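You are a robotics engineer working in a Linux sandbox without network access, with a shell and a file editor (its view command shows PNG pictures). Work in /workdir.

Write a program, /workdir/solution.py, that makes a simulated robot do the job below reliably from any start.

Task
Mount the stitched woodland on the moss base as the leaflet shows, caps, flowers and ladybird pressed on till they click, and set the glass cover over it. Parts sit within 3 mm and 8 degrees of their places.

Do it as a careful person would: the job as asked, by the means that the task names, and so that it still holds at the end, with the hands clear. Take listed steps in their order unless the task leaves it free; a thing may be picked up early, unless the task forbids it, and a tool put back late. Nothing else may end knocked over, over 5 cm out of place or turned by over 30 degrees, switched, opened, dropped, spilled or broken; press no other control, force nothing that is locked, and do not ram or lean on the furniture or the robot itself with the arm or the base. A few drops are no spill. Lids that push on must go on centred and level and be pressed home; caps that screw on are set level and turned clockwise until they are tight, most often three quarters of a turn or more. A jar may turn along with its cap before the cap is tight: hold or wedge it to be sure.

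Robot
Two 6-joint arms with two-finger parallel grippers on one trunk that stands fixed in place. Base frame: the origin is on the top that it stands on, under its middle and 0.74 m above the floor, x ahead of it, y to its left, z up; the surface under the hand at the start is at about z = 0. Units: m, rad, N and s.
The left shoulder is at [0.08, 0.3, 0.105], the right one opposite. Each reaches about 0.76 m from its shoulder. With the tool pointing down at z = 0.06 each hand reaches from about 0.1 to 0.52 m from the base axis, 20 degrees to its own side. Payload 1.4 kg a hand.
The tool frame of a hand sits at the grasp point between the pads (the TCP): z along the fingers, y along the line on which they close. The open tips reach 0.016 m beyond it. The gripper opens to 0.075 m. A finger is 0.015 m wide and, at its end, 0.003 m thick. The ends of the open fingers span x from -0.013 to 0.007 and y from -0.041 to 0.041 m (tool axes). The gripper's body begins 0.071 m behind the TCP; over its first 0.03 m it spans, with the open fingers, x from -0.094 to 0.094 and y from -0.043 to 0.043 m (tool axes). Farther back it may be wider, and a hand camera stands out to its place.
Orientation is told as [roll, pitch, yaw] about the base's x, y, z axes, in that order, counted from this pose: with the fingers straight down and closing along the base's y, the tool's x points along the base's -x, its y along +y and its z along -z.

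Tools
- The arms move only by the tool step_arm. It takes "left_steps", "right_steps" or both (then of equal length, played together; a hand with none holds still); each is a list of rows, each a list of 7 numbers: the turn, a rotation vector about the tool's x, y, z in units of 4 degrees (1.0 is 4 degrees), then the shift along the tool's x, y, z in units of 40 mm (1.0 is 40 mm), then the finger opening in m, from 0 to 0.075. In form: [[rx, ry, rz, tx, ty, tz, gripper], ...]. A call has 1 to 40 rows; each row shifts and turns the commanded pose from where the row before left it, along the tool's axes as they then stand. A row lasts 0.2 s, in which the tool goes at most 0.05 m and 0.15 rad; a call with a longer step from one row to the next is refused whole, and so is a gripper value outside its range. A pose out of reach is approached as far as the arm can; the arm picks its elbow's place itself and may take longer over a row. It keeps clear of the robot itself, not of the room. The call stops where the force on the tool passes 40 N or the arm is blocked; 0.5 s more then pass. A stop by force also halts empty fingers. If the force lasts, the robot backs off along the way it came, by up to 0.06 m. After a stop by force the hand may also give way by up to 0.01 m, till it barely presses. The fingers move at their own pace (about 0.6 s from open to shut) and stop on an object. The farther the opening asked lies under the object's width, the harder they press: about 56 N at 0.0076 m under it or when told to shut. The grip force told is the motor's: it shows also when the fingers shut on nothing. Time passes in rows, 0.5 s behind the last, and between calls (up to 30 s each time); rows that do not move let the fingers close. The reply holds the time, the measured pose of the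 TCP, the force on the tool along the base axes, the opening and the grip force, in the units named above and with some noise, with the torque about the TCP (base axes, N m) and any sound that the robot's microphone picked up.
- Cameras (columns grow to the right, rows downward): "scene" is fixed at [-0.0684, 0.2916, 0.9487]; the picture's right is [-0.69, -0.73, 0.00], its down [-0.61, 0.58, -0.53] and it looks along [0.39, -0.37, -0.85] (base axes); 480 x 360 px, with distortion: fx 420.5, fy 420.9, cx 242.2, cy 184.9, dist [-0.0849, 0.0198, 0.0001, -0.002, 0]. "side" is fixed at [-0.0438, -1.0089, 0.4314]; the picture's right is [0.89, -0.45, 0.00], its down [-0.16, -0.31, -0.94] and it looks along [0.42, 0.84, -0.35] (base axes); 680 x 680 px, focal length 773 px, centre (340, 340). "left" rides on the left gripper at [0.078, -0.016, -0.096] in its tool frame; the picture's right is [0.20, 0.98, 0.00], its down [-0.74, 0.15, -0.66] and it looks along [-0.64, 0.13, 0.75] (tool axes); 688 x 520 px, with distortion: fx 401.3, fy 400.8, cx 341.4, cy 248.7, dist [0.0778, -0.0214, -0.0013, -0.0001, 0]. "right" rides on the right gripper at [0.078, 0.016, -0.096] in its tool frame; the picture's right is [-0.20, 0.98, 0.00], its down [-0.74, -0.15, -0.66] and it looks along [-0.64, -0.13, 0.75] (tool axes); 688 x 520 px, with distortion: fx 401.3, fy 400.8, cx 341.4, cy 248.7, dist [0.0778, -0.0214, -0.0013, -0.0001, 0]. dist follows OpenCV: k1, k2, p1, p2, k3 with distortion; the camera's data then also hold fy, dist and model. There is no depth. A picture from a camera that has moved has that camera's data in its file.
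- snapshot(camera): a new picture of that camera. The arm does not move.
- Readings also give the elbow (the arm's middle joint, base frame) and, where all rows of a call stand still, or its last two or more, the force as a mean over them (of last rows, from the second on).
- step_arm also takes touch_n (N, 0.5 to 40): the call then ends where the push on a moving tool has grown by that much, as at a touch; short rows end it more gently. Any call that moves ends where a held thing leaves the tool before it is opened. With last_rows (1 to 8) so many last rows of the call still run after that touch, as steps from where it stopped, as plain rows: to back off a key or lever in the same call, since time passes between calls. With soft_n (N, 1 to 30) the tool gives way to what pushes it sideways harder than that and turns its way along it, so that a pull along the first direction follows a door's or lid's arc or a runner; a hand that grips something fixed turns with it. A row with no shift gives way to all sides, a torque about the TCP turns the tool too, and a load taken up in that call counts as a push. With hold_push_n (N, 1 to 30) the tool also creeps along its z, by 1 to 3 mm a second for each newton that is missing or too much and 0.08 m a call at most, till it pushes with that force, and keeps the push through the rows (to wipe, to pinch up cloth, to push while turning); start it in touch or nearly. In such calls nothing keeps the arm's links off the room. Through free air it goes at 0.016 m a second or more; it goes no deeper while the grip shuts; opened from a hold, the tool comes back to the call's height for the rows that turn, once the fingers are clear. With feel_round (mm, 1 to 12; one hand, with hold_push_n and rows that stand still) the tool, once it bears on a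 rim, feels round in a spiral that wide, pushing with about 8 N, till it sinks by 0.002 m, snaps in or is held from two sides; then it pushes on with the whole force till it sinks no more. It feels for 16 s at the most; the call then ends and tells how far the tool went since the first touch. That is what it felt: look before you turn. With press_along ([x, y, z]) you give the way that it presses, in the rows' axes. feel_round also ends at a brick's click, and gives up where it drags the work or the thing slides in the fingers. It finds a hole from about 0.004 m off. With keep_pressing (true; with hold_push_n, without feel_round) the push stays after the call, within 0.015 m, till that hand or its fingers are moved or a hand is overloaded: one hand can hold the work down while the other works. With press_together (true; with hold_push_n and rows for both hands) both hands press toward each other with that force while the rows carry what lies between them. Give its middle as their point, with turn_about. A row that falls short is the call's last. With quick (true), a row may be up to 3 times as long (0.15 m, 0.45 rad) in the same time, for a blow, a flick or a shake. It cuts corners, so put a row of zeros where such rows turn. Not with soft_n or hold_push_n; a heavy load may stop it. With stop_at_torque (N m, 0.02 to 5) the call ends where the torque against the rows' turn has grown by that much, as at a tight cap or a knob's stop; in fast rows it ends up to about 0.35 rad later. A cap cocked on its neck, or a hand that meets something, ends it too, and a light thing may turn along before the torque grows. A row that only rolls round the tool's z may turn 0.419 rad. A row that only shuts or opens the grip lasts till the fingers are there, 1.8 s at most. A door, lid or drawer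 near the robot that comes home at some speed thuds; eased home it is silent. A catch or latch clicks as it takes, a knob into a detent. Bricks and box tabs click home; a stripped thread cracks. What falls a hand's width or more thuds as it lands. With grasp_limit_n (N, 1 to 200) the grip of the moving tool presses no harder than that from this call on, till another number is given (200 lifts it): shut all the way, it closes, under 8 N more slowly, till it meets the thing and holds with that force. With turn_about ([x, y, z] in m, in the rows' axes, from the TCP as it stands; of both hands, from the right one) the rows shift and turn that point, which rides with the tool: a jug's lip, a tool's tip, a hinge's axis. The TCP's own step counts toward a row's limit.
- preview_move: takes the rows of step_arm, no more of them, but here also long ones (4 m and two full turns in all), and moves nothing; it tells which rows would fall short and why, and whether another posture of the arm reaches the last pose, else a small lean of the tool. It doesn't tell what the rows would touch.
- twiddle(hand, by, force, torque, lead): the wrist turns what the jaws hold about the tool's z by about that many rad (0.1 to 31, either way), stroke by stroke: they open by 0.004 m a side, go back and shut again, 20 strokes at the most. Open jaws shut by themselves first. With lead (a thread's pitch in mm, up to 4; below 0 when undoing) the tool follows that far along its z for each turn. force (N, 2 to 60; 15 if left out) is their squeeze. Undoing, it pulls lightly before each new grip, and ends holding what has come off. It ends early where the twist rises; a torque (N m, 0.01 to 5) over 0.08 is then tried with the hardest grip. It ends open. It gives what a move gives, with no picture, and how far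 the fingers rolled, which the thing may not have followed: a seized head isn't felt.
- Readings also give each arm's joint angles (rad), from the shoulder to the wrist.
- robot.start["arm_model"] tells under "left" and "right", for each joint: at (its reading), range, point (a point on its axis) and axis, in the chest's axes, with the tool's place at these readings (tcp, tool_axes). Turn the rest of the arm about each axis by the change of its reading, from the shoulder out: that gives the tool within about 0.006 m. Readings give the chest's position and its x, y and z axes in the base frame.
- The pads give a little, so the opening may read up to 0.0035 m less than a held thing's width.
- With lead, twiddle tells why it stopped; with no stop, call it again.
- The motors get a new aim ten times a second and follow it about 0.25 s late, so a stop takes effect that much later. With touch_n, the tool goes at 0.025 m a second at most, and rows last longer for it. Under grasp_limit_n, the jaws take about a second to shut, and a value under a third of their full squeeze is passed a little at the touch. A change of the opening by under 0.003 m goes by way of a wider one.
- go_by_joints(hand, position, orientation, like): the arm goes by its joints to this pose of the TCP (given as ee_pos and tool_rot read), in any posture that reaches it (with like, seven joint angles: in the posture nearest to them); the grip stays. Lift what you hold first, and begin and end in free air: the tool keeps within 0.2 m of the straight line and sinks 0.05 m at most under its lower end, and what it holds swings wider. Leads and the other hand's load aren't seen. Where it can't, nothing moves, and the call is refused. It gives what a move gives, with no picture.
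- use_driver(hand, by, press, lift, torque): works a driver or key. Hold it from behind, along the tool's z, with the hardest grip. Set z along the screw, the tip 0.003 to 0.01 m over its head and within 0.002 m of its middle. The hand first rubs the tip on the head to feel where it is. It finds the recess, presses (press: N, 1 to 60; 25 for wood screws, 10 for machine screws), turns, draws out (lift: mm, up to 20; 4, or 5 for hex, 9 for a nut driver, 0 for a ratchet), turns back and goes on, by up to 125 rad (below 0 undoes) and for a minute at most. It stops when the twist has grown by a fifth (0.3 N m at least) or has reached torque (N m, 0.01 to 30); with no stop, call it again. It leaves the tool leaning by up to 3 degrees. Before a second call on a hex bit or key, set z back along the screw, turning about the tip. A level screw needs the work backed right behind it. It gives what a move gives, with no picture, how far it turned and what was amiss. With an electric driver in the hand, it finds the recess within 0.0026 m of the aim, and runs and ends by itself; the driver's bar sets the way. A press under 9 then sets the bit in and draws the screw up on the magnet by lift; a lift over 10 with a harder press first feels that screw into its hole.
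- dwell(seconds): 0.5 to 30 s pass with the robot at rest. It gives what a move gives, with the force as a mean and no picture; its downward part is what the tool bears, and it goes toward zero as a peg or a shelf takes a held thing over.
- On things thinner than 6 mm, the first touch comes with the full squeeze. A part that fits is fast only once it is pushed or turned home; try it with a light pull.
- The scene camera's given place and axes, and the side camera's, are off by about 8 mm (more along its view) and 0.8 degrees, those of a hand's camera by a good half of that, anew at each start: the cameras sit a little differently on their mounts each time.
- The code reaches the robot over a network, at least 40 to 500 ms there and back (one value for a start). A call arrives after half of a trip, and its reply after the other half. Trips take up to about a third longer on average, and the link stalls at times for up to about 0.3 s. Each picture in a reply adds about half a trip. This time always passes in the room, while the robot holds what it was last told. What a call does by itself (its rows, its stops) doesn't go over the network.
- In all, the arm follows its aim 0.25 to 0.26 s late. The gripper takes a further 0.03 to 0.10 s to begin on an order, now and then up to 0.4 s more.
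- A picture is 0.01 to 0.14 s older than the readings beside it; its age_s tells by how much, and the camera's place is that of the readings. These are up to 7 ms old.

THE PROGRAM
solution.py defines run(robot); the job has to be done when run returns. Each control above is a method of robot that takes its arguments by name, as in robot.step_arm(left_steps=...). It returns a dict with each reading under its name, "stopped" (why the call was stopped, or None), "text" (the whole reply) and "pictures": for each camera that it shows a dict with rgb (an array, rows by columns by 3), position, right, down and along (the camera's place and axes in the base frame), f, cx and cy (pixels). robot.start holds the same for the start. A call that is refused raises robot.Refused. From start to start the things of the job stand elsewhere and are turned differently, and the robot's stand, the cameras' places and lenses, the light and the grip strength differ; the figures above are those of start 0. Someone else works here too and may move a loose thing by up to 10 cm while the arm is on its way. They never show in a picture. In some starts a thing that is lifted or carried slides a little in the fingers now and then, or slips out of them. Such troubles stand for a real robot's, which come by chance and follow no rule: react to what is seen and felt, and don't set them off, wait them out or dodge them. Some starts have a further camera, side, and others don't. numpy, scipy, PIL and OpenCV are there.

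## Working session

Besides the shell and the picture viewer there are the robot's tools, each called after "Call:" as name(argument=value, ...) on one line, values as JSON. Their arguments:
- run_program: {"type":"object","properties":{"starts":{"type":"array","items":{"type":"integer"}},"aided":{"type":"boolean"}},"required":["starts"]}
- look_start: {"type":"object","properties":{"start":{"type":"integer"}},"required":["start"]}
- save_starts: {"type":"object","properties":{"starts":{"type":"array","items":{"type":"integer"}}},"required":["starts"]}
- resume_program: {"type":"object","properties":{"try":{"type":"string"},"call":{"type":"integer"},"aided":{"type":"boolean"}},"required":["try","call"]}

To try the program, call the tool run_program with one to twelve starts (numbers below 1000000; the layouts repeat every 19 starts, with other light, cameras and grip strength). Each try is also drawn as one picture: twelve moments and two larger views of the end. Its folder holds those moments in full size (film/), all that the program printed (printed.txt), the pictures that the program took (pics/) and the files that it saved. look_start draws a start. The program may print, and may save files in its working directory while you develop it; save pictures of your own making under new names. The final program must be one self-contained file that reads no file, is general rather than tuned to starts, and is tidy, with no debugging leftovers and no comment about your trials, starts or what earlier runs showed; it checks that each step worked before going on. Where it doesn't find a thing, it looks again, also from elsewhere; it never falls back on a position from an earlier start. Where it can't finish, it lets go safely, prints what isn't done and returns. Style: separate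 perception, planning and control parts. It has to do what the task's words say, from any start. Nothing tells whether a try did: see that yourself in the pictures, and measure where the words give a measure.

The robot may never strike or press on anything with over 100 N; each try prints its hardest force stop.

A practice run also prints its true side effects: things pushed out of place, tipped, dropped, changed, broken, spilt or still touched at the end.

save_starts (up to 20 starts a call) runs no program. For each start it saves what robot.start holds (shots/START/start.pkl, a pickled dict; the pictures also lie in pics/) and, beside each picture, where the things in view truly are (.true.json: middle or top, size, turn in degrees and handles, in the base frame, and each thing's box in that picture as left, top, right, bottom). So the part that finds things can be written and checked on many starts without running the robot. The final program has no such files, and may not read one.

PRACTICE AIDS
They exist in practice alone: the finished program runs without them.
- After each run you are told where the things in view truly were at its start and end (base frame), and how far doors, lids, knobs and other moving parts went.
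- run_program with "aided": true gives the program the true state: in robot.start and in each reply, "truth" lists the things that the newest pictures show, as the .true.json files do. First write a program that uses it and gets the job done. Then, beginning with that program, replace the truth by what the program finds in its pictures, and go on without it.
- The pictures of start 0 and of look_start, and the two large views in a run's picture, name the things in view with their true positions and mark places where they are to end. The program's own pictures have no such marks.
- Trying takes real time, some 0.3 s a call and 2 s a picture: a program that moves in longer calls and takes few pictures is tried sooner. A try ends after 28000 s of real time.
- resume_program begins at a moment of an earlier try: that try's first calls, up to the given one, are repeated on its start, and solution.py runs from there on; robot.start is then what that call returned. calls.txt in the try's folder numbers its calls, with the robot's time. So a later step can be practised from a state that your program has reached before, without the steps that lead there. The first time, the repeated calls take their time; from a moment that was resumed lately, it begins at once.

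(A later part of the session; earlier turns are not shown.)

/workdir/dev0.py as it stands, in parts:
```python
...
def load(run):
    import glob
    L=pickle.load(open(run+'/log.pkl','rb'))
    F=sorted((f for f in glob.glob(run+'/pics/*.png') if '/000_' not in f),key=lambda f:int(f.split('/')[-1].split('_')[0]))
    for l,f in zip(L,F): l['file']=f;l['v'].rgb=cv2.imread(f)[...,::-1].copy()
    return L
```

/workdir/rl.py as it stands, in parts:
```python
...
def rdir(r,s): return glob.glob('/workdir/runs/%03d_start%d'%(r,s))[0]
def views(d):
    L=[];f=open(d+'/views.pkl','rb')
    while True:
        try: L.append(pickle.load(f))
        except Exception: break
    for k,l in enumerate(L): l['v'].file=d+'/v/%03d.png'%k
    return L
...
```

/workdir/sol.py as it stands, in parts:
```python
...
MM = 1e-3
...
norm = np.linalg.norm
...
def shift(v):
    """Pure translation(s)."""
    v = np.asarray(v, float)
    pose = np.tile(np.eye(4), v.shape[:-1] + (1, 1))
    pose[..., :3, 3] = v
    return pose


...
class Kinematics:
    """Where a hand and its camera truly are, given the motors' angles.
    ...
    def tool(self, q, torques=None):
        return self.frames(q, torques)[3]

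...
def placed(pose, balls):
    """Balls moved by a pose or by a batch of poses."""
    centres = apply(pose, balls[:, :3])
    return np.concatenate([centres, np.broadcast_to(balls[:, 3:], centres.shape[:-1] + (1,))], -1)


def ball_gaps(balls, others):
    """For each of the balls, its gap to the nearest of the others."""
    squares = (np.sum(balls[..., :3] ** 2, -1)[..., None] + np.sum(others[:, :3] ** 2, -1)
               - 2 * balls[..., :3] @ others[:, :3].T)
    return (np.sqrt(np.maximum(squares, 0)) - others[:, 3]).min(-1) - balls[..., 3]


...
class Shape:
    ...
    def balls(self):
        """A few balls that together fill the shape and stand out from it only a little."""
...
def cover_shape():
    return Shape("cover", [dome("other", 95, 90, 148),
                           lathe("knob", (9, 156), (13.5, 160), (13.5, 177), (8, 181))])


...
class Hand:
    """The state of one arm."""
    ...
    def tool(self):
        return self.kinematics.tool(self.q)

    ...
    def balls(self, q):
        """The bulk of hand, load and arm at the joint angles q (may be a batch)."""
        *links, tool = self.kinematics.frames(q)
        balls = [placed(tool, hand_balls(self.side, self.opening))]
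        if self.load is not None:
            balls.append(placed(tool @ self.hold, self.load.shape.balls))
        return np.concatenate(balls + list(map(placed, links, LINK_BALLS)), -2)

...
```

View /workdir/v/a.png

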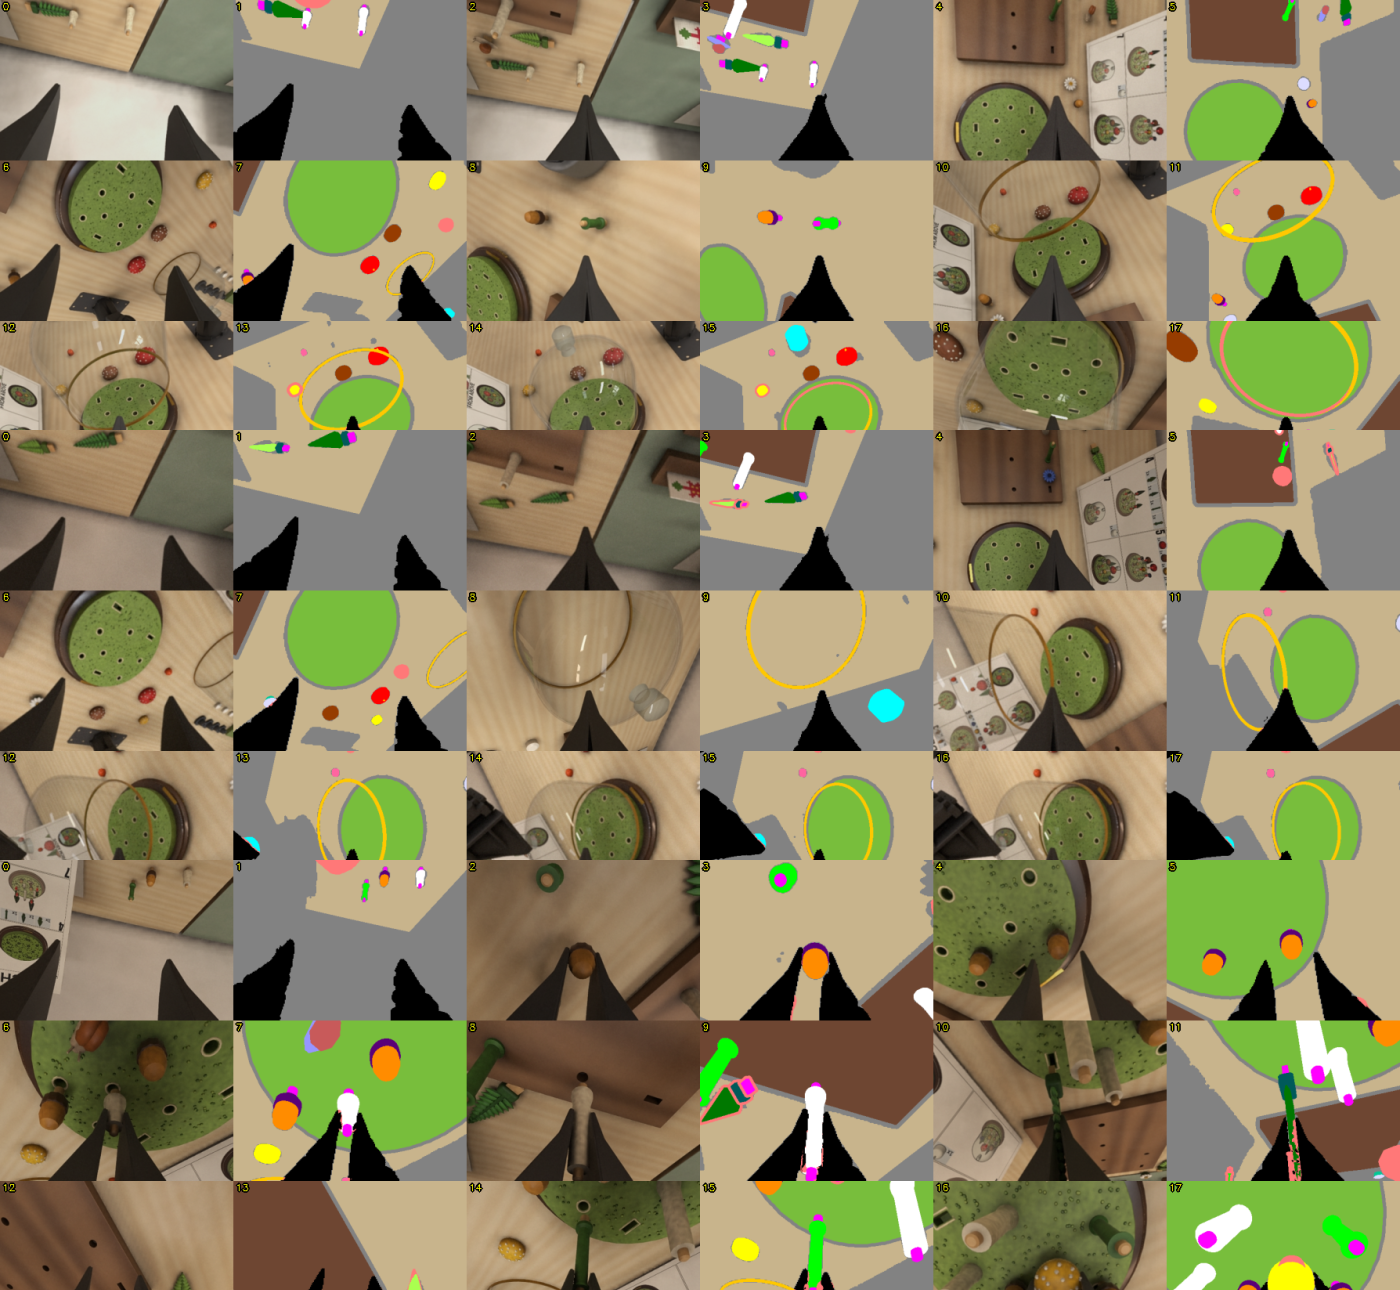

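```bash
cd /workdir && df -h . | tail -1; free -m | head -2; (SOLDIR=/workdir/frozen3 OMP_NUM_THREADS=1 OPENBLAS_NUM_THREADS=1 nohup nice python3 nn/train.py nn/w6.pkl 7000 .002 nn/w5.pkl nn/real2.u8:1 nn/real3.u8:1 nn/real4.u8:1 nn/real5.u8:2 > nn/w6.log 2>&1 &) ; cat nn/pack.py; grep -n "dump\|save" nn/train.py; cat src/40_views.py src/50_parts.py
```

```text
/dev/vda        252G   13G   69G  15% /
               total        used        free      shared  buff/cache   available
Mem:            3984         399        2188          13        1652        3585
import sys,pickle,zlib,base64,numpy as np
W=pickle.load(open(sys.argv[1],'rb'));b=b''
for w in [W[i] for i in [0,1,2,3,4,11,5,6,12,7,13,8,14,9,10,15]]:
    s=np.maximum(abs(w[:-1]).max(0)/127,w[:-1].std(0)/(9 if w.size>4000 else 25)).astype('<f2');b+=s.tobytes()+w[-1].astype('<f2').tobytes()+np.clip(np.rint(w[:-1]/s),-127,127).astype(np.int8).tobytes()
t=base64.b85encode(zlib.compress(b,9)).decode()
open('/workdir/src/99_weights.py','w').write('# The layers of the segmenter, in the form that segmenter_layers reads.\nSEGMENTER_WEIGHTS = """\n'+'\n'.join(t[i:i+100] for i in range(0,len(t),100))+'\n"""\n');print(len(t))
114:        if it%250==0 or it==20: print(it,round(time.time()-t0),np.mean(acc).round(4),flush=True);acc=[];pickle.dump(W,open(name,'wb'))
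# =============================================================================================
# Perception: pictures
# =============================================================================================

class View:
    """A picture of a hand's camera, with the motors' angles and the camera's estimated pose."""

    def __init__(self, hand, picture, opening, balance=None):
        self.hand, self.opening, self.rgb, self.balance = hand, opening, picture["rgb"], balance
        self.doubt = 0.7             # how far off the pose may be, in pixels
        self.size = np.array(self.rgb.shape[1::-1])
        self.focal = np.array([picture["f"], picture.get("fy", picture["f"])])
        self.centre = np.array([picture["cx"], picture["cy"]])
        self.distortion = np.array(picture.get("dist", np.zeros(5)), float)
        u, _, vt = np.linalg.svd(np.array([picture[k] for k in ("right", "down", "along")]).T)
        self.pose = shift(picture["position"])
        self.pose[:3, :3] = u @ vt
        self.q = backward(SIDES[hand], self.pose @ inverse(CAMERA_MOUNT[SIDES[hand]]))

    @property
    def eye(self):
        return self.pose[:3, 3]

    def project(self, points, pose=None):
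        """Pixels at which world points appear."""
        pose = self.pose if pose is None else pose
        local = (points - pose[:3, 3]) @ pose[:3, :3]
        flat = np.where(local[..., 2:] > MM, local[..., :2] / np.maximum(local[..., 2:], MM), 9.0)
        k1, k2, p1, p2 = self.distortion[:4]
        r2 = np.minimum(np.sum(flat ** 2, -1, keepdims=True), 2.0)
        tangential = np.array([p2, p1])
        gain = 1 + r2 * (k1 + k2 * r2) + 2 * (flat @ tangential)[..., None]
        return (flat * gain + r2 * tangential) * self.focal + self.centre

    def bearings(self, pixels):
        """Unit directions, in the camera's own axes, of the rays through (n, 2) pixels."""
        flat = ((np.reshape(pixels, (-1, 1, 2)) - self.centre) / self.focal).astype(float)
        if not len(flat):
            return np.zeros((0, 3))
        flat = cv2.undistortPoints(flat, np.eye(3), self.distortion)[:, 0]
        return unit(np.c_[flat, np.ones(len(flat))])

    def rays(self, pixels):
        return self.bearings(pixels) @ self.pose[:3, :3].T

    def on_level(self, pixels, height):
        """Where the rays through the pixels meet a level plane."""
        rays = self.rays(pixels)
        return self.eye + rays * (height - self.eye[2]) / np.minimum(rays[:, 2:], -1e-3)

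    def contains(self, pixels, border=2):
        inside = (pixels > border) & (pixels < self.size - 1 - border)
        return inside[..., 0] & inside[..., 1]

    @cached_property
    def segments(self):
        return segment(np.minimum(self.rgb * self.balance, 255))

    def shed(self):
        """Keeps only the materials of the picture, which take far less memory."""
        self.segments, self.rgb = self.segments, None
        return self

    @property
    def labels(self):
        return self.segments[0][0]

    def material_at(self, pixels):
        """The likeliest material at the pixels; beyond the picture, as if the robot hid it."""
        cells = np.clip(pixels + 0.5, 0, self.size - 1).astype(int) // 2
        return np.where(self.contains(pixels), self.labels[cells[..., 1], cells[..., 0]], ROBOT)

    def share(self, materials, pixels):
        """How much of the picture at each pixel is of the material given for it."""
        labels, shares = (maps.reshape(2, -1) for maps in self.segments)
        fine, cell = np.modf(np.clip((pixels - 0.5) / 2, 0, self.size / 2 - 1.001))
        columns, total = self.size[0] // 2, 0
        corner = (cell[..., 1] * columns + cell[..., 0]).astype(int)
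        for i, j in itertools.product((0, 1), (0, 1)):
            at = corner + i + j * columns
            weight = abs(1 - i - fine[..., 0]) * abs(1 - j - fine[..., 1])
            total = total + weight * (shares[:, at] * (labels[:, at] == materials)).max(0)
        return total / 255

    @cached_property
    def blobs(self):
        """For each material of the parts, the middles of its patches, in pixels."""
        found = {}
        for material in range(ROBOT + 1, len(MATERIALS)):
            mask = (self.labels == material).astype(np.uint8)
            _, _, stats, middles = cv2.connectedComponentsWithStats(mask)
            found[material] = 2 * middles[1:][stats[1:, cv2.CC_STAT_AREA] >= 10] + 0.5
        return found


def sample(image, pixels):
    """The image's values at a 2-D array of fractional pixels."""
    return cv2.remap(image, pixels.astype(np.float32), None, cv2.INTER_LINEAR,
                     borderMode=cv2.BORDER_REPLICATE)


def square_grid(half, pitch):
    """Points of a square raster in the plane z = 0."""
    ticks = np.arange(-round(half / pitch), round(half / pitch) + 1) * pitch
    return np.stack(np.broadcast_arrays(ticks[None], ticks[:, None], 0.0), -1)


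def best_match(image, template):
    """Correlation and sub-pixel offset from the image's middle of the template's best match."""
    scores = cv2.matchTemplate(image, template, cv2.TM_CCOEFF_NORMED)
    _, best, _, (i, j) = cv2.minMaxLoc(scores)
    if not (0 < i < scores.shape[1] - 1 and 0 < j < scores.shape[0] - 1):
        return -1.0, np.zeros(2)
    before, after = scores[[j, j - 1], [i - 1, i]], scores[[j, j + 1], [i + 1, i]]
    fine = 0.5 * (before - after) / np.minimum(before - 2 * best + after, -1e-9)
    return best, np.array([i, j]) + fine - (np.array(scores.shape[::-1]) - 1) / 2


# =============================================================================================
# Perception: the poses of the parts
# =============================================================================================

# How well a pose is known beforehand: shifts (mm) and turns (degrees) about x, y and z.
STANDING = np.array([30, 30, 3, 0.7, 0.7, 60])
LYING = np.array([30, 30, 3, 8, 8, 60])
NEARLY_KNOWN = np.array([4, 4, 0.6, 0.4, 0.4, 3])
OFFERED = np.array([3, 3, 3, 0.5, 0.5, 0.5])
IN_HAND = np.array([2.5, 1, 0.1, 1, 2.5, 1])         # along the tool's axes
HANGING = np.array([8, 8, 4, 2, 2, 0.1])
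IN_SEAT = np.array([0.3, 0.3, 3, 1.5, 1.5, 1.5])
RING_HEIGHT, RING_THICKNESS = 2 * MM, 5.5 * MM


def ring_outline(view, pose):
    """The two edges of the cover's brass ring, in the form of outline()."""
    spokes = turn_z(np.arange(60) * np.pi / 30)[:, :3, 0]
    ring = spokes * COVER_RADIUS + Z * RING_HEIGHT
    across = unit(np.cross(np.cross(Z, spokes), ring - apply(inverse(pose), view.eye)))
    points = np.vstack([ring + side * across * RING_THICKNESS / 2 for side in (1, -1)])
    pixels = view.project(apply(pose, points))
    return (points, pixels, unit(pixels - np.roll(pixels, len(ring), 0)),
            np.full(len(points), MATERIAL["brass"]))


def outline(view, shape, pose):
    """Points on the visible edges of a shape's pieces, their pixels, normals and materials."""
    if shape.kind == "cover":
        return ring_outline(view, pose)
    eye_height = apply(inverse(pose), view.eye)[2]
    pieces = []
    for material, corners in shape.pieces:
        pixels = view.project(apply(pose, corners))
        if not view.contains(pixels, -400).all():
            continue
        hull = cv2.convexHull(pixels.astype(np.float32), returnPoints=False)[:, 0]
        sides = pixels[np.roll(hull, -1)] - pixels[hull]
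        normals = unit(sides[:, ::-1] * [1, -1])
        run = np.r_[0, np.cumsum(norm(sides, axis=1))]
        places = np.interp(np.arange(1, run[-1], 2 + run[-1] / 80), run, np.arange(len(run)))
        side, along = places.astype(int), places[:, None] % 1
        points = corners[hull[side]] * (1 - along) + corners[np.roll(hull, -1)[side]] * along
        depth = max(corners[:, 2].min() - eye_height, eye_height - corners[:, 2].max())
        pieces.append((material, depth, points, normals[side],
                       normals, np.sum(normals * pixels[hull], 1)))
    edges = [(np.zeros((0, 3)), np.zeros((0, 2)), np.zeros((0, 2)), np.zeros(0, int))]
    for material, depth, points, normals, own, _ in pieces:
        pixels = view.project(apply(pose, points))
        shown = np.ones(len(points), bool)
        for other, other_depth, _, _, walls, offsets in pieces:
            if walls is not own and (other == material or other_depth < depth):
                shown &= ((pixels + normals) @ walls.T - offsets).max(1) > 0.5
                shown &= (pixels @ walls.T - offsets).max(1) > (0 if other == material else 1.5)
        edges.append((points[shown], pixels[shown], normals[shown], np.full(shown.sum(), material)))
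    return [np.concatenate(column) for column in zip(*edges)]


def find_edges(view, shape, pose, reach):
    """How far out the picture has its edge at each point of the outline; NaN for no edge.

    Points at which something else may hide the shape are left out.
    """
    points, pixels, normals, materials = outline(view, shape, pose)
    steps = np.linspace(-reach, reach, 17)
    share = view.share(materials[:, None], pixels[:, None] + normals[:, None] * steps[:, None])
    inner, outer = share[:, :-1], share[:, 1:]
    places = steps[:-1] + (inner - 0.5) / np.maximum(inner - outer, 1e-3) * reach / 8
    places = np.where((inner >= 0.5) & (outer < 0.5), places, np.inf)
    misses = np.take_along_axis(places, abs(places).argmin(1)[:, None], 1)[:, 0]
    found = np.isfinite(misses)
    beyond = view.material_at(pixels + normals * np.where(found, misses + 2.5, -1)[:, None])
    free = (beyond < ROBOT) | np.isin(beyond, materials)
    return points[free], normals[free], np.where(found, misses, np.nan)[free]


def fit_pose(shape, views, guess, doubt, frame=None, reaches=(8, 4, 2, 2)):
    """The pose near the guess at which the shape's outline lies on the edges in the views.

    doubt is the spread of the guess along and about the axes of the frame, and reaches are how
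    far (mm) edges are sought in each round.  Each view may be a little off as a whole, and its
    edges a little wide.
    """
    frame = shift(apply(guess, shape.middle)) if frame is None else frame
    pose, axes, pivot = guess, frame[:3, :3], apply(inverse(guess), frame[:3, 3])
    for reach in reaches:
        middle = apply(pose, pivot)
        so_far = np.r_[(middle - frame[:3, 3]) @ axes / MM,
                       turn_vector(pose @ inverse(guess)) @ axes / DEG, np.zeros(3 * len(views))]
        stiffness = np.r_[doubt, np.ravel([(view.doubt, view.doubt, 0.25) for view in views])] ** -2.0
        slopes, misses, scales = [], [], []
        for k, view in enumerate(views):
            pixels = max(reach * MM * view.focal[0] / norm(middle - view.eye), 3)
            points, normals, miss = find_edges(view, shape, pose, pixels)
            found = ~np.isnan(miss)
            points, normals = apply(pose, points[found]), normals[found]
            moved = view.project(points[:, None] + np.eye(4, 3) * MM)
            gradient = np.einsum("nij,nj->ni", moved[:, :3] - moved[:, 3:], normals)
            slope = np.zeros((len(points), len(stiffness)))
            slope[:, :3] = gradient @ axes
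            slope[:, 3:6] = np.cross(points - middle, gradient) @ axes * DEG / MM
            slope[:, 6 + 3 * k:9 + 3 * k] = np.c_[normals, np.ones(len(points))]
            slopes.append(slope)
            misses.append(miss[found])
            scales.append(np.full(len(points), pixels / 7))
        slope, miss, scale = map(np.concatenate, (slopes, misses, scales))
        move = np.zeros(len(stiffness))
        for leniency in (3, 1.5, 1, 1):
            weighted = slope.T / (1 + ((miss - slope @ move) / (leniency * scale)) ** 2)
            move = np.linalg.solve(weighted @ slope + np.diag(stiffness),
                                   weighted @ miss - stiffness * so_far)
        pose = shift(axes @ move[:3] * MM) @ about(middle, turn(axes @ move[3:6] * DEG)) @ pose
    return pose


def agreement(shape, views, pose):
    """The share of the shape's outline that lies on edges in the views, from 0 to 1."""
    misses = []
    for view in views:
        reach = max(shape.roughness * view.focal[0] / norm(pose[:3, 3] - view.eye), 4)
        misses += list(find_edges(view, shape, pose, reach)[2] / reach)
    return np.nansum(1 - np.square(misses)) / (len(misses) + 5)


def is_absent(shape, views, pose):
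    """Whether the views show mostly background where the shape should be."""
    points = apply(pose, shape.balls[:, :3])
    seen = np.array([view.material_at(view.project(points)) for view in views])
    return np.mean(seen < ROBOT) > 0.5 * np.mean(seen != ROBOT) + 0.1


def fit_held(hand, views):
    """The pose of a hand's load, which may have slid or swung round, and its agreement.

    The outline of a squat part hardly shows how it is turned, so that is taken on trust.
    """
    shape, tool, fits = hand.load.shape, hand.tool, []
    squat = shape.height < 0.04
    swings = DEG * np.array([0] if squat else [0, -12, 12, -25, 25, -45, 45, -70, 70])
    for slide, swing in itertools.product([0] if squat else [0, 8 * MM], swings):
        guess = shift(-Z * slide) @ tool @ about(PADS, turn_y(swing)) @ hand.hold
        doubt = IN_HAND * np.repeat([1, 0.15 if squat else 1], 3) + bool(slide or swing)
        pose = fit_pose(shape, views, guess, doubt, tool @ shift(PADS), (6, 3, 1.5, 1.5))
        score = agreement(shape, views, pose)
        fits.append((pose, score - 0.12 * bool(slide or swing) - 0.05 * abs(swing)))
        if fits[-1][1] > 0.5:
            break
    return max(fits, key=lambda fit: fit[1])


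def clearest_views(views, shape, pose, count):
    """The views that show a place best, from directions that differ."""
    probes = apply(pose, shape.balls[:, :3])
    if shape.kind == "cover":
        probes = apply(pose, shape.corners[:24])
    lines = np.array([view.eye for view in views]) - probes.mean(0)
    worth = np.array([np.mean(view.material_at(view.project(probes)) != ROBOT) ** 2
                      for view in views]) / norm(lines, axis=1)
    chosen = []
    while len(chosen) < count and worth.max() > 0.05:
        best = worth.argmax()
        chosen.append(views[best])
        worth *= np.minimum(0.4 + angle_between(lines, lines[best]), 1)
        worth[best] = 0
    return chosen


def guess_poses(scene, shape, rest, views):
    """Rough poses of a shape, resting in the given way, that put it on patches of its materials."""
    material = [m for m, _ in shape.pieces if MATERIALS[m] not in ("wood", "brass")][-1]
    corners = np.vstack([corners for m, corners in shape.pieces if m == material])
    upright = abs(rest[2, 2]) > 0.99
    turned = turn_z(np.arange(1 if upright and shape.is_round else 24) * np.pi / 12) @ rest
    centres, guesses = apply(turned, corners.mean(0)), []
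    for level in (0, HOLDER_HEIGHT, BASE_HEIGHT):
        for sunk in {0, PEG_LENGTH * (upright and level > 0 and shape.has_peg)}:
            spots = np.vstack([view.on_level(view.blobs[material], level - sunk + centres[0, 2])
                               for view in views])
            spots = spots[np.unique(np.rint(spots / (4 * MM)), axis=0, return_index=True)[1]]
            grounded = abs(scene.ground_distance(spots * [1, 1, 0] + Z * level)) < 0.012
            spots = spots[grounded & is_within_reach(spots)]
            guesses.append((shift(spots[:, None] - centres) @ turned).reshape(-1, 4, 4))
    guesses = np.concatenate(guesses)
    probes = [(m, c.mean(0) + 0.33 * np.ptp(c, axis=0) * way)
              for m, c in shape.pieces for way in (X, -X, Z, -Z)]
    materials, points = (np.array(column) for column in zip(*probes))
    points = apply(guesses, points)
    own = np.isin(np.arange(len(MATERIALS)), materials)
    hits, looks = np.zeros(len(guesses)), np.full(len(guesses), len(probes) / 2)
    for view in views:
        near = view.contains(view.project(points[:, 0]), -60)
        seen = view.material_at(view.project(points[near]))
        hits[near] += own[seen].sum(1) + (seen == materials).sum(1)
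        looks[near] += (own[seen] | (seen < ROBOT)).sum(1)
    score, best = hits / looks, []
    while len(best) < 5 and len(score) and score.max() > 0.6:
        k = score.argmax()
        best.append(guesses[k])
        apart = norm(points - points[k], axis=-1)[:, 2::4].max(1)
        score *= np.interp(apart, [7 * MM, 10 * MM, 0.02 + 0.3 * shape.height], [0, 0.7, 1])
    if shape.kind == "snail":
        best += [pose @ shift(-5 * MM * X) @ turn_z(np.pi) for pose in best[:2]]
    return best


def guess_cover(views):
    """The place on the table at which most brass lies on a circle of the cover's size."""
    pitch = 4 * MM
    votes = np.zeros((300, 600), np.float32)
    corner = np.array([-0.2, -1.2, 0])
    for view in views:
        pixels = 2 * np.argwhere(view.labels == MATERIAL["brass"])[:, ::-1] + 0.5
        cells = np.rint((view.on_level(pixels, RING_HEIGHT) - corner) / pitch)[:, :2]
        cells = cells[np.all((cells >= 0) & (cells < votes.shape), 1)].astype(int)
        votes[cells[:, 0], cells[:, 1]] += 1
    ring = np.exp(-((norm(square_grid(0.11, pitch), axis=-1) - COVER_RADIUS) / pitch) ** 2)
    score = cv2.filter2D(np.sqrt(votes), -1, ring, borderType=cv2.BORDER_CONSTANT)
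    return shift(corner + pitch * np.r_[np.unravel_index(score.argmax(), score.shape), 0])


def candidate_poses(scene, shape, views):
    """Poses in which the views may show the shape at rest, each with a score of up to 1."""
    if shape.kind == "cover":
        guesses = [guess_cover(views)]
    else:
        guesses = [guess for rest in shape.rests for guess in guess_poses(scene, shape, rest, views)]
    for guess in guesses:
        some = clearest_views(views, shape, guess, 6)
        if some:
            shown = scene.exposed(shape, guess)
            pose = fit_pose(shown, some, guess, STANDING if guess[2, 2] > 0.9 else LYING)
            afloat = scene.ground_distance(apply(pose, shown.corners)).min()
            unstable = (afloat / 0.025) ** 2 + (angle_between(pose[2, :3], guess[2, :3]) / 1.2) ** 2
            unlikely = (unstable + 0.1 * (pose[2, 2] < 0.98 and not shape.has_peg)
                        + 0.25 / len(some) ** 2 - 0.2 * (shape.kind == "cover"))
            yield agreement(shown, some, pose) - unlikely, pose


def find_parts(scene, parts, views, least_score):
    """Gives those of the parts a pose that the views show resting somewhere.

    Returns the places where the others may be.
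    """
    candidates = [(score, pose, part) for part in parts
                  for score, pose in candidate_poses(scene, part.shape, views)]
    hints = {}
    for score, pose, part in sorted(candidates, key=lambda candidate: -candidate[0]):
        if part.pose is None and score > 0.2 and not scene.is_taken(part.shape, pose):
            if score > least_score:
                part.pose = pose
            else:
                hints.setdefault(part, apply(pose, part.shape.middle))
    return list(hints.values())


def is_well_seen(part, views):
    """Whether the views that agree on the part are near enough and far enough apart to fix it."""
    lines = [view.eye - part.middle for view in clearest_views(views, part.shape, part.pose, 6)
             if agreement(part.shape, [view], part.pose) > 0.3]
    knowledge = sum(((np.eye(3) - np.outer(unit(line), unit(line))) / (line @ line) for line in lines),
                    np.zeros((3, 3)))
    return np.linalg.eigvalsh(knowledge)[0] > 2
```

```bash
cd /workdir && cat traces.py dry.py; cat sb.py ts.py tl.sh
```

```text
from tt import true_of,true_base
def truth_of(S,p):
    T=ST['truth'];B=true_base(T)
    if not T or p.pose is None: return ''
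    t=true_of(T,p,p.middle)
    if not t: return ''
    if B is None or (S.bearer(p) and not S.bearer(p).mounted) or norm(p.middle-S.base[:3,3])>.25: return 'T tilt %d'%t['tilt']
    return 'T %s tilt %d'%((mm(apply(inverse(S.seat(p))@S.base@inverse(B),np.array(t['centre']))-p.shape.middle)).round(1),t['tilt'])
def hg(h): return ps(shift(-PADS)@h.hold@h.grip.pose@shift(PADS))
def off(a): return 'off %s'%mm(ST['job'].fitter.offset(a.hand)) if a.hand.load and re.search('mount|cover',ST['tag']) else ''
for m in('survey','calibrate','seek_base'): traced(Watcher,m)
traced(Watcher,'seek',lambda s,parts,*a,**k:[p.name for p in parts][:3],lambda r,s,parts,*a,**k:[(p.name,None if p.pose is None else ps(p.pose)) for p in parts][:3])
_mb=Scene.move_base
def mb(s,p): tr('base',ps(inverse(s.base)@p));_mb(s,p)
Scene.move_base=mb
noted(Watcher,'measure_load',lambda r,s,h,v:'%.2f/%.2f hold %s %s %s'%(ST['fh'],h.certainty,hg(h),off(s.arms.of[h]),truth_of(s.scene,h.load)))
_fh=sol.fit_held
def fh(*a):
    r=_fh(*a);ST['fh']=r[1];return r
sol.fit_held=fh
_ms=sol.may_show_base
def ms(*a):
    r=_ms(*a);tr('NOMATCH',r);return r
sol.may_show_base=ms
traced(Handler,'pick',lambda s,a,p,*r:(a.name,p.name,ps(p.pose)))
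_cf=Watcher.confirm
def cf(s,p,v):
    b=p.pose;m=p.middle
    try: _cf(s,p,v)
    finally: tr('confirm',p.name,'%.2f'%ST['agr'],ps(shift(-m)@p.pose@inverse(b)@shift(m)))
Watcher.confirm=cf
_ag=sol.agreement
def ag(*a): ST['agr']=r=_ag(*a);return r
sol.agreement=ag;ST['agr']=0
noted(Handler,'move_in',lambda r,s,a,p,g,t:'dz %.1f'%((r[2,3]-t[2,3])/MM))
noted(Watcher,'measure_cover',lambda r,s,h,v:'%.2f hold %s %s %s'%(ST['agr'],hg(h),off(s.arms.of[h]),truth_of(s.scene,h.load)))
noted(Arm,'press',lambda r,a,f,n:'%d %s %s %s'%(f,frc(a),off(a),'CLICKED' if a.clicked else ''))
noted(Fitter,'learn_from_touch',lambda r,s,h,v:hg(h))
noted(Watcher,'watch_base',lambda r,s,a:'%s %s'%(off(a),truth_of(s.scene,a.hand.load) if a.hand.load else ''))
traced(Fitter,'mount',lambda s,a:(a.name,a.hand.load.name));traced(Fitter,'set_cover');traced(Fitter,'try_seat',lambda s,a,o:mm(o),lambda r,*a:r)
traced(Handler,'close_on',lambda s,a,p,g,*x:(a.name,p.name,gs(g)),lambda r,s,a,*x:frc(a))
for m in('lower','let_go','set_down','hand_over','put_away'): traced(Handler,m,lambda s,a,*x:a.name)
_cs=Scene.is_seated
def cs(s,p):
    r=_cs(s,p)
    if p.pose is None or not s.has_seat(p): return r
    tr('seated',r,p.name,'%.2f'%ST['agr'],ps(shift(-p.shape.middle)@inverse(s.seat(p))@p.pose@inverse(p.shape.nearest_alike(s.seat(p),p.pose))@s.seat(p)@shift(p.shape.middle)),truth_of(s,p));return r
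Scene.is_seated=cs
traced(Watcher,'check_seated')
noted(Arm,'glide',lambda r,a,*t,**k:'miss %s %s %s %s'%(mm(apply(a.hand.tool,PADS)-apply(t[-1],PADS)),frc(a),'push' if 'force' in k else '',off(a)))
noted(Arm,'dip',lambda r,a,p,d:'%.1f %s %s'%(d/MM,frc(a),off(a)));noted(Arm,'relax',lambda r,a:off(a))
noted(Arm,'settle',lambda r,a,t,p,*x:'miss %s'%(mm(apply(a.hand.tool,p)-apply(t,p))))
noted(Arms,'travel',lambda r,s,a,g,*x:'%s %s miss %s'%(a.name,np.round(g,2),mm(a.hand.tool[:3,3]-a.hand.kinematics.tool(g)[:3,3])))
noted(RoutePlanner,'plan',lambda r,s:s.part.name+' '+rs(r))
noted(RoutePlanner,'plan_aside',lambda r,s,*a:s.part.name+' '+rs(r))
traced(Job,'clear_way');traced(Job,'recover',lambda s,t:str(t))
"""logic dry run: kinematic robot with dead band, perception stubbed by truth"""
import sys,os
os.makedirs('/workdir/tmp/999_start0',exist_ok=True);os.chdir('/workdir/tmp/999_start0');sys.path.insert(0,'/workdir')
for f in('trace.txt','views.pkl'):
    if os.path.exists(f): os.remove(f)
from devrun import *
from t_route import getscene
import fake
class Sim(fake.Fake):
    def __init__(s):
        s.q={h:np.array([0,.433,1.33,1.386,0,0]) for h in SIDES};s.t=0;s.pics=0;s.calls=0;super().__init__();s.C={h:T.copy() for h,T in s.T.items()}
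    def step_arm(s,**k):
        s.calls+=1;s.t+=.8;job=ST['job']
        for h in SIDES:
            arm=job.arms.of[job.scene.hands[h]]
            for r in k.get(h+'_steps',[]):
                r=np.array(r);assert norm(r[:3])*4*DEG<=.15 and norm(r[3:6])*.04<=.05,r
                s.C[h]=s.C[h]@shift(r[3:6]*.04)@turn(r[:3]*4*DEG);s.t+=.2
                a=backward(SIDES[h],s.C[h]);q=s.q[h]
                if not(np.all(a>JOINT_LOW-.03) and np.all(a<JOINT_HIGH+.03)): print('LIMIT',a,ST['tag'])
                s.q[h]=np.clip(q,a-arm.lead(q,1),a-arm.lead(q,-1));s.T[h]=forward(SIDES[h],s.q[h])
                if r[6]>0: s.g[h]=r[6]
                elif arm.hand.load is None: s.g[h]=ST.pop('width',0)
        r=s.rep();r.update(text='',heard='snap',left_contact_force=0,right_contact_force=0);return r
    def go_by_joints(s,hand,position,orientation,like):
        r,p,y=orientation;s.C[hand]=shift(position)@turn_z(y)@turn_y(p)@turn_x(r)@TOOL_DOWN;return s.step_arm(**{hand+'_steps':[[0]*6+[ST['job'].arms.of[ST['job'].scene.hands[hand]].fingers]]})
    def snapshot(s,camera): s.pics+=1;return super().snapshot(camera)
_co=Handler.close_on
def co(s,arm,part,grip,*a): ST['width']=grip.width-MM;return _co(s,arm,part,grip,*a)
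Handler.close_on=co
Arm.strain=lambda s,q,f:np.zeros(6)
def press(a,f,n): a.glide(ST['job'].fitter.tool_for(a.hand,0))
Arm.press=press
_mi=Handler.move_in
def mi(s,arm,part,grip,tool): arm.glide(tool);return tool
Handler.move_in=mi
sol.fit_pose=lambda sh,v,g,*a,**k:g;sol.agreement=lambda *a:.9;sol.locate_base=lambda v,g,m:g
def survey(s):
    T=getscene(ST['layout']);S=s.scene;S.set_clutter(unknown_clutter())
    for arm in s.arms: arm.follow([arm.aim-[0,.5,.05,0,0,0]]);s.arms.park(arm)
    S.base,S.holder,S.clutter,S.sought=T.base,T.holder,T.clutter,[]
    for p,t in zip(S.parts,T.parts): p.pose=t.pose
    for h in SIDES: S.hands[h].kinematics=T.hands[h].kinematics
Watcher.survey=survey
def pr(*a):
    print(*a);ST['sb']+=1
    if ST['sb']>8: raise Cap()
sol.print=pr
for n in map(int,sys.argv[1:]):
    ST.update(layout=n,sb=0,save=False,views=[]);r=Sim();t=time.process_time();print('== layout',n);wrap_run(r,cap=1e9)
    print('sim %.0f s, %d calls, %d pics, cpu %.0f, wall est %.0f min'%(r.t,r.calls,r.pics,time.process_time()-t,(r.t+.3*r.calls+2.4*r.pics+2*(time.process_time()-t))/60),flush=True)
"""sb.py run starts: one line per setback"""
import sys,re,glob
r=int(sys.argv[1])
for d in sorted(glob.glob('runs/%03d_start*'%r),key=lambda d:int(d.split('start')[1])):
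    s=d.split('start')[1]
    if sys.argv[2:] and s not in sys.argv[2:]: continue
    k=0;xs=[];part='';out=[]
    for l in open(d+'/trace.txt'):
        m=re.search(r'look \w+ #(\d+)',l)
        if m: k=m.group(1)
        m=re.search(r' plan (.*?) cost',l)
        if m: part=m.group(1)
        m=re.search(r' X (\w+)',l)
        if m: xs.append(m.group(1))
        if 'PRINT Setback' in l:
            t=l.split('Setback: ')[1].replace('the ','').replace(part,'~').replace(' is not where it was',' LOST').replace('moss ','').replace(' hand','').replace('stopped in row','stop')[:34].strip()
            out.append('%s#%s %s[%s] %s'%(l.split()[0],k,part,xs[0] if xs else '',t));xs=[]
    print(s,'|',' | '.join(out[:int(__import__('os').environ.get('N',7))]))
"""ts.py run [regex of part] : one item per try_seat: z after dip/light/picture/firm; * = click"""
import sys,re,glob,numpy as np,collections
r=int(sys.argv[1]);R=collections.defaultdict(list)
def vec(k,l):
    m=re.search(k+r' ?\[([^\]]*)\]',l);return np.array(m.group(1).split(),float) if m else None
for d in sorted(glob.glob('runs/%03d_start*'%r),key=lambda d:int(d.split('start')[1])):
    s=d.split('start')[1];cur=None
    for l in open(d+'/trace.txt'):
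        m=re.search(r"> mount \('(\w)\w+', '(.*)'",l)
        if m: cur=['%s%s@%s'%(s,m.group(1),l.split()[0])];R[m.group(2)].append(cur);ph=0
        if cur is None: continue
        if '> try_seat' in l: cur.append('/');ph=0
        if ' press ' in l: ph=1;cur.append('%.0fN%s'%(vec('F',l)[2],'*' if 'CLICKED' in l else ''))
        if 'watch_base' in l and ph and vec('off',l) is not None: cur.append('z%.1f'%vec('off',l)[2])
        if ' X mount' in l: cur.append('X');cur=None
        elif ' seated ' in l: m=re.search(r'seated (\w).*? (\d\.\d\d) \[([^\]]*)\] r\[([^\]]*)',l);cur.append('=%s%s,%.1f,%.0f°'%(m.group(1),m.group(2)[1:],float(m.group(3).split()[2]),np.linalg.norm(np.array(m.group(4).split(),float))));cur=None
for p,v in R.items():
    if re.search(sys.argv[2] if sys.argv[2:] else '',p): print(p+':',' | '.join(' '.join(c).replace('/ ','/') for c in v))
#!/bin/bash
# tl.sh run start from to [exclude]
awk -v a=$3 -v b=$4 '$1>=a && $1<=b' runs/$(printf %03d $1)_start$2/trace.txt | grep -vE " base \[| X (mount|pick|recover|set_down|try_seat)|settle|> (recover|try_seat|let_go|lower|close_on)|${5:-zzz}" | cut -c1-5,19-${W:-150} | sed 's/  */ /g;s/\[ /[/g'
```

```bash
cd /workdir && cat tt.py rl.py | head -50; cat > jumps.py <<'EOF'
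"""jumps.py run: things that moved while not held"""
from dev0 import *
import glob
r=int(sys.argv[1])
for d in sorted(glob.glob('runs/%03d_start*'%r),key=lambda d:int(d.split('start')[1])):
    f=open(d+'/views.pkl','rb');last={};k=-1;out=[]
    while 1:
        try: v=pickle.load(f)
        except EOFError: break
        k+=1
        T=v['truth'] or [];names=[t['name']+str(t.get('colour','')) for t in T]
        for t,n in zip(T,names):
            if names.count(n)>1 or 'acorn' in n: continue
            n+=str(np.round(max(t['size']),2)) if 'cap' in n else ''
            c=np.array(t['centre'])
            if n in last and norm((c-last[n][0])[:2])>.012 and abs(c[2]-last[n][0][2])<.003 and c[2]<(.1 if 'cover' in n else .055): out.append('%s #%d-%d %.0fmm %s'%(n,last[n][1],k,norm(c-last[n][0])/MM,v['tag'][:25]))
            last[n]=(c,k)
    print(d.split('start')[1],out[:5])
EOF
timeout 200 python3 jumps.py 16;timeout 200 python3 jumps.py 17
```

```text
"""trace lines between two views, with the truth of the load relative to its seat"""
from rl import *
def true_of(T,part,near):
    c=[t for t in T or [] if abs(t['size'][2]-part.shape.height)<.0009 and norm(np.array(t['centre'])-near)<.05]
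    return min(c,key=lambda t:norm(np.array(t['centre'])-near)) if c else None
def true_base(T):
    for b in T or []:
        if b['name']=='moss base': return shift([*b['centre'][:2],.034])@turn_z((b['yaw']-.4)*DEG)
if __name__=='__main__':
  r,s,a,b=map(int,sys.argv[1:5]);d=rdir(r,s);L=views(d);on=False;K={p.name:p for p in make_kit()};t=None
  for line in open(d+'/trace.txt'):
    m=re.search(r'look \w+ #(\d+)',line)
    if m:
        k=int(m.group(1));on=a<=k<b;l=L[k];st=l['state'];ld=st['hands'][l['v'].hand]['load']
        if on and ld:
            p=K[ld];t=true_of(l['truth'],p,l['v'].eye+.14*l['v'].rays([[340,150]])[0]);B=true_base(l['truth'])
        continue
    if on and 'anchored' not in line and 'travel' not in line:
        x=''
        if 'measure offset' in line and t and B is not None:
            S=scene_of(st);x=' TRUE mid %s tilt %d'%(mm(apply(inverse(S.seat(S.part(p.name)))@S.base@inverse(B),np.array(t['centre']))-p.shape.middle).round(),t['tilt'])
        print(line[:5]+line[18:150].strip()+x)
"""loading traced runs"""
from dev0 import *
import glob
def rdir(r,s): return glob.glob('/workdir/runs/%03d_start%d'%(r,s))[0]
def views(d):
    L=[];f=open(d+'/views.pkl','rb')
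    while True:
        try: L.append(pickle.load(f))
        except Exception: break
    for k,l in enumerate(L): l['v'].file=d+'/v/%03d.png'%k
    return L
def rgb(v): v.rgb=cv2.imread(v.file)[...,::-1].copy();return v
def scene_of(d):
    S=Scene();S.base,S.holder=d['base'],d['holder']
    if 'clutter' in d: S.clutter=d['clutter'].astype('f4')
    for p in S.parts: p.pose=d['poses'][p.name];p.mounted=p.name in d['mounted']
    for n,h in S.hands.items():
        e=d['hands'][n];h.kinematics=Kinematics(h.side,e['errors']);h.balance,h.q,h.opening,h.hold,h.grip=e['balance'],e['q'],e['opening'],e['hold'],e.get('grip');h.load=e['load'] and S.part(e['load'])
    return S
def mm(v): return np.round(np.asarray(v)/MM,1)
def ps(T): return '%s r%s'%(mm(T[:3,3]),np.round(turn_vector(T)/DEG,1))
1 ['glass cover #22-23 51mm /survey', 'glass cover #156-157 36mm /recover/seek', 'glass cover #159-160 28mm /recover/seek']
3 ['short fern #107-108 40mm /recover/seek_base', 'tall flower stem #107-108 38mm /recover/seek_base', 'flower head #107-108 73mm /recover/seek_base']
4 ['moss base #52-53 135mm /recover/seek_base', 'tall toadstool stalk #52-53 74mm /recover/seek_base', 'tall flower stem #52-53 76mm /recover/seek_base', 'flower head #90-91 477mm /clear_way/set_down/lower']
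5 []
6 ['glass cover #101-102 13mm /recover/seek_base']
7 []
12 []
14 ['moss base #140-141 77mm /recover/seek_base', 'stitched snail #140-141 103mm /recover/seek_base', 'short toadstool stalk #140-141 83mm /recover/seek_base', 'short flower stem #140-141 103mm /recover/seek_base', 'moss base #145-146 74mm /recover/seek_base']
16 ['moss base #111-112 46mm /recover/seek_base', 'short toadstool stalk #111-112 41mm /recover/seek_base']
17 ['moss base #138-139 84mm /recover/seek_base', 'stitched snail #138-139 77mm /recover/seek_base', 'short toadstool stalk #138-139 82mm /recover/seek_base']
0 []
1 []
2 []
6 []
8 []
9 []
10 []
11 []
13 []
15 ['glass cover #21-22 55mm /survey']
18 []
```

```bash
cd /workdir && cat > tmp/a.py <<'EOF'
import sys;sys.path.insert(0,'/workdir')
from rl import *
for r,s in((16,1),(17,15),(17,0),(17,2),(17,9),(17,10),(17,11),(17,13),(17,18),(17,8),(16,3),(16,4),(16,5),(16,6),(16,7),(16,12),(16,14),(16,16),(16,17)):
    L=views(rdir(r,s));c=None;out=[]
    for k in range(0,min(30,len(L)-1)):
        for t in L[k]['truth'] or []:
            if t['name']=='glass cover': c=np.array(t['centre'])
        if c is None or k<15 or k>27: continue
        h=Hand('right',Kinematics(-1),opening=0);Q=np.linspace(L[k]['state']['hands']['right']['q'],L[k+1]['state']['hands']['right']['q'],20)
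        g=ball_gaps(h.balls(Q),placed(shift(c*[1,1,0]),cover_shape().balls)).min();d=norm(h.kinematics.tool(Q)[:,:3,3]-c,axis=1).min()
        out.append((k,g,d,c.round(3)))
    if s in(1,15): print(s,[(k,round(g/MM),round(d/MM),c[:2].tolist()) for k,g,d,c in out[4:10]])
    else: print(s,'min gap %.0f tcp %.0f'%(min(o[1] for o in out)/MM,min(o[2] for o in out)/MM),c[:2])
EOF
timeout 300 python3 tmp/a.py; grep -il "someone" runs/*/printed.txt runs/*/calls.txt | head; ls runs/017_start15
```

```text
1 [(19, 121, 286, [0.187, -0.105]), (20, 113, 260, [0.187, -0.105]), (21, 105, 198, [0.187, -0.105]), (22, 68, 165, [0.187, -0.105]), (23, 83, 173, [0.203, -0.057]), (24, 100, 250, [0.203, -0.057])]
15 [(19, 126, 237, [0.405, -0.208]), (20, 126, 260, [0.405, -0.208]), (21, 95, 183, [0.405, -0.208]), (22, 76, 169, [0.363, -0.172]), (23, 98, 188, [0.363, -0.172]), (24, 118, 239, [0.363, -0.172])]
0 min gap 44 tcp 152 [ 0.243 -0.502]
2 min gap 78 tcp 170 [ 0.248 -0.399]
9 min gap 43 tcp 152 [ 0.226 -0.484]
10 min gap 144 tcp 247 [ 0.44  -0.483]
11 min gap 39 tcp 147 [ 0.443 -0.023]
13 min gap 63 tcp 162 [ 0.202 -0.089]
18 min gap 64 tcp 152 [ 0.357 -0.124]
8 min gap 56 tcp 159 [ 0.256 -0.43 ]
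3 min gap 89 tcp 179 [ 0.264 -0.378]
4 min gap 91 tcp 180 [ 0.336 -0.442]
5 min gap 76 tcp 171 [ 0.389 -0.324]
6 min gap 41 tcp 150 [ 0.182 -0.515]
7 min gap 50 tcp 155 [ 0.263 -0.444]
12 min gap 126 tcp 225 [ 0.45  -0.123]
14 min gap 115 tcp 206 [ 0.422 -0.39 ]
16 min gap 60 tcp 158 [ 0.136 -0.489]
17 min gap 67 tcp 165 [ 0.26 -0.42]
cache.pkl
calls.txt
end.pkl
film
film.png
pics
printed.txt
solution.py
trace.txt
v
views.pkl
```

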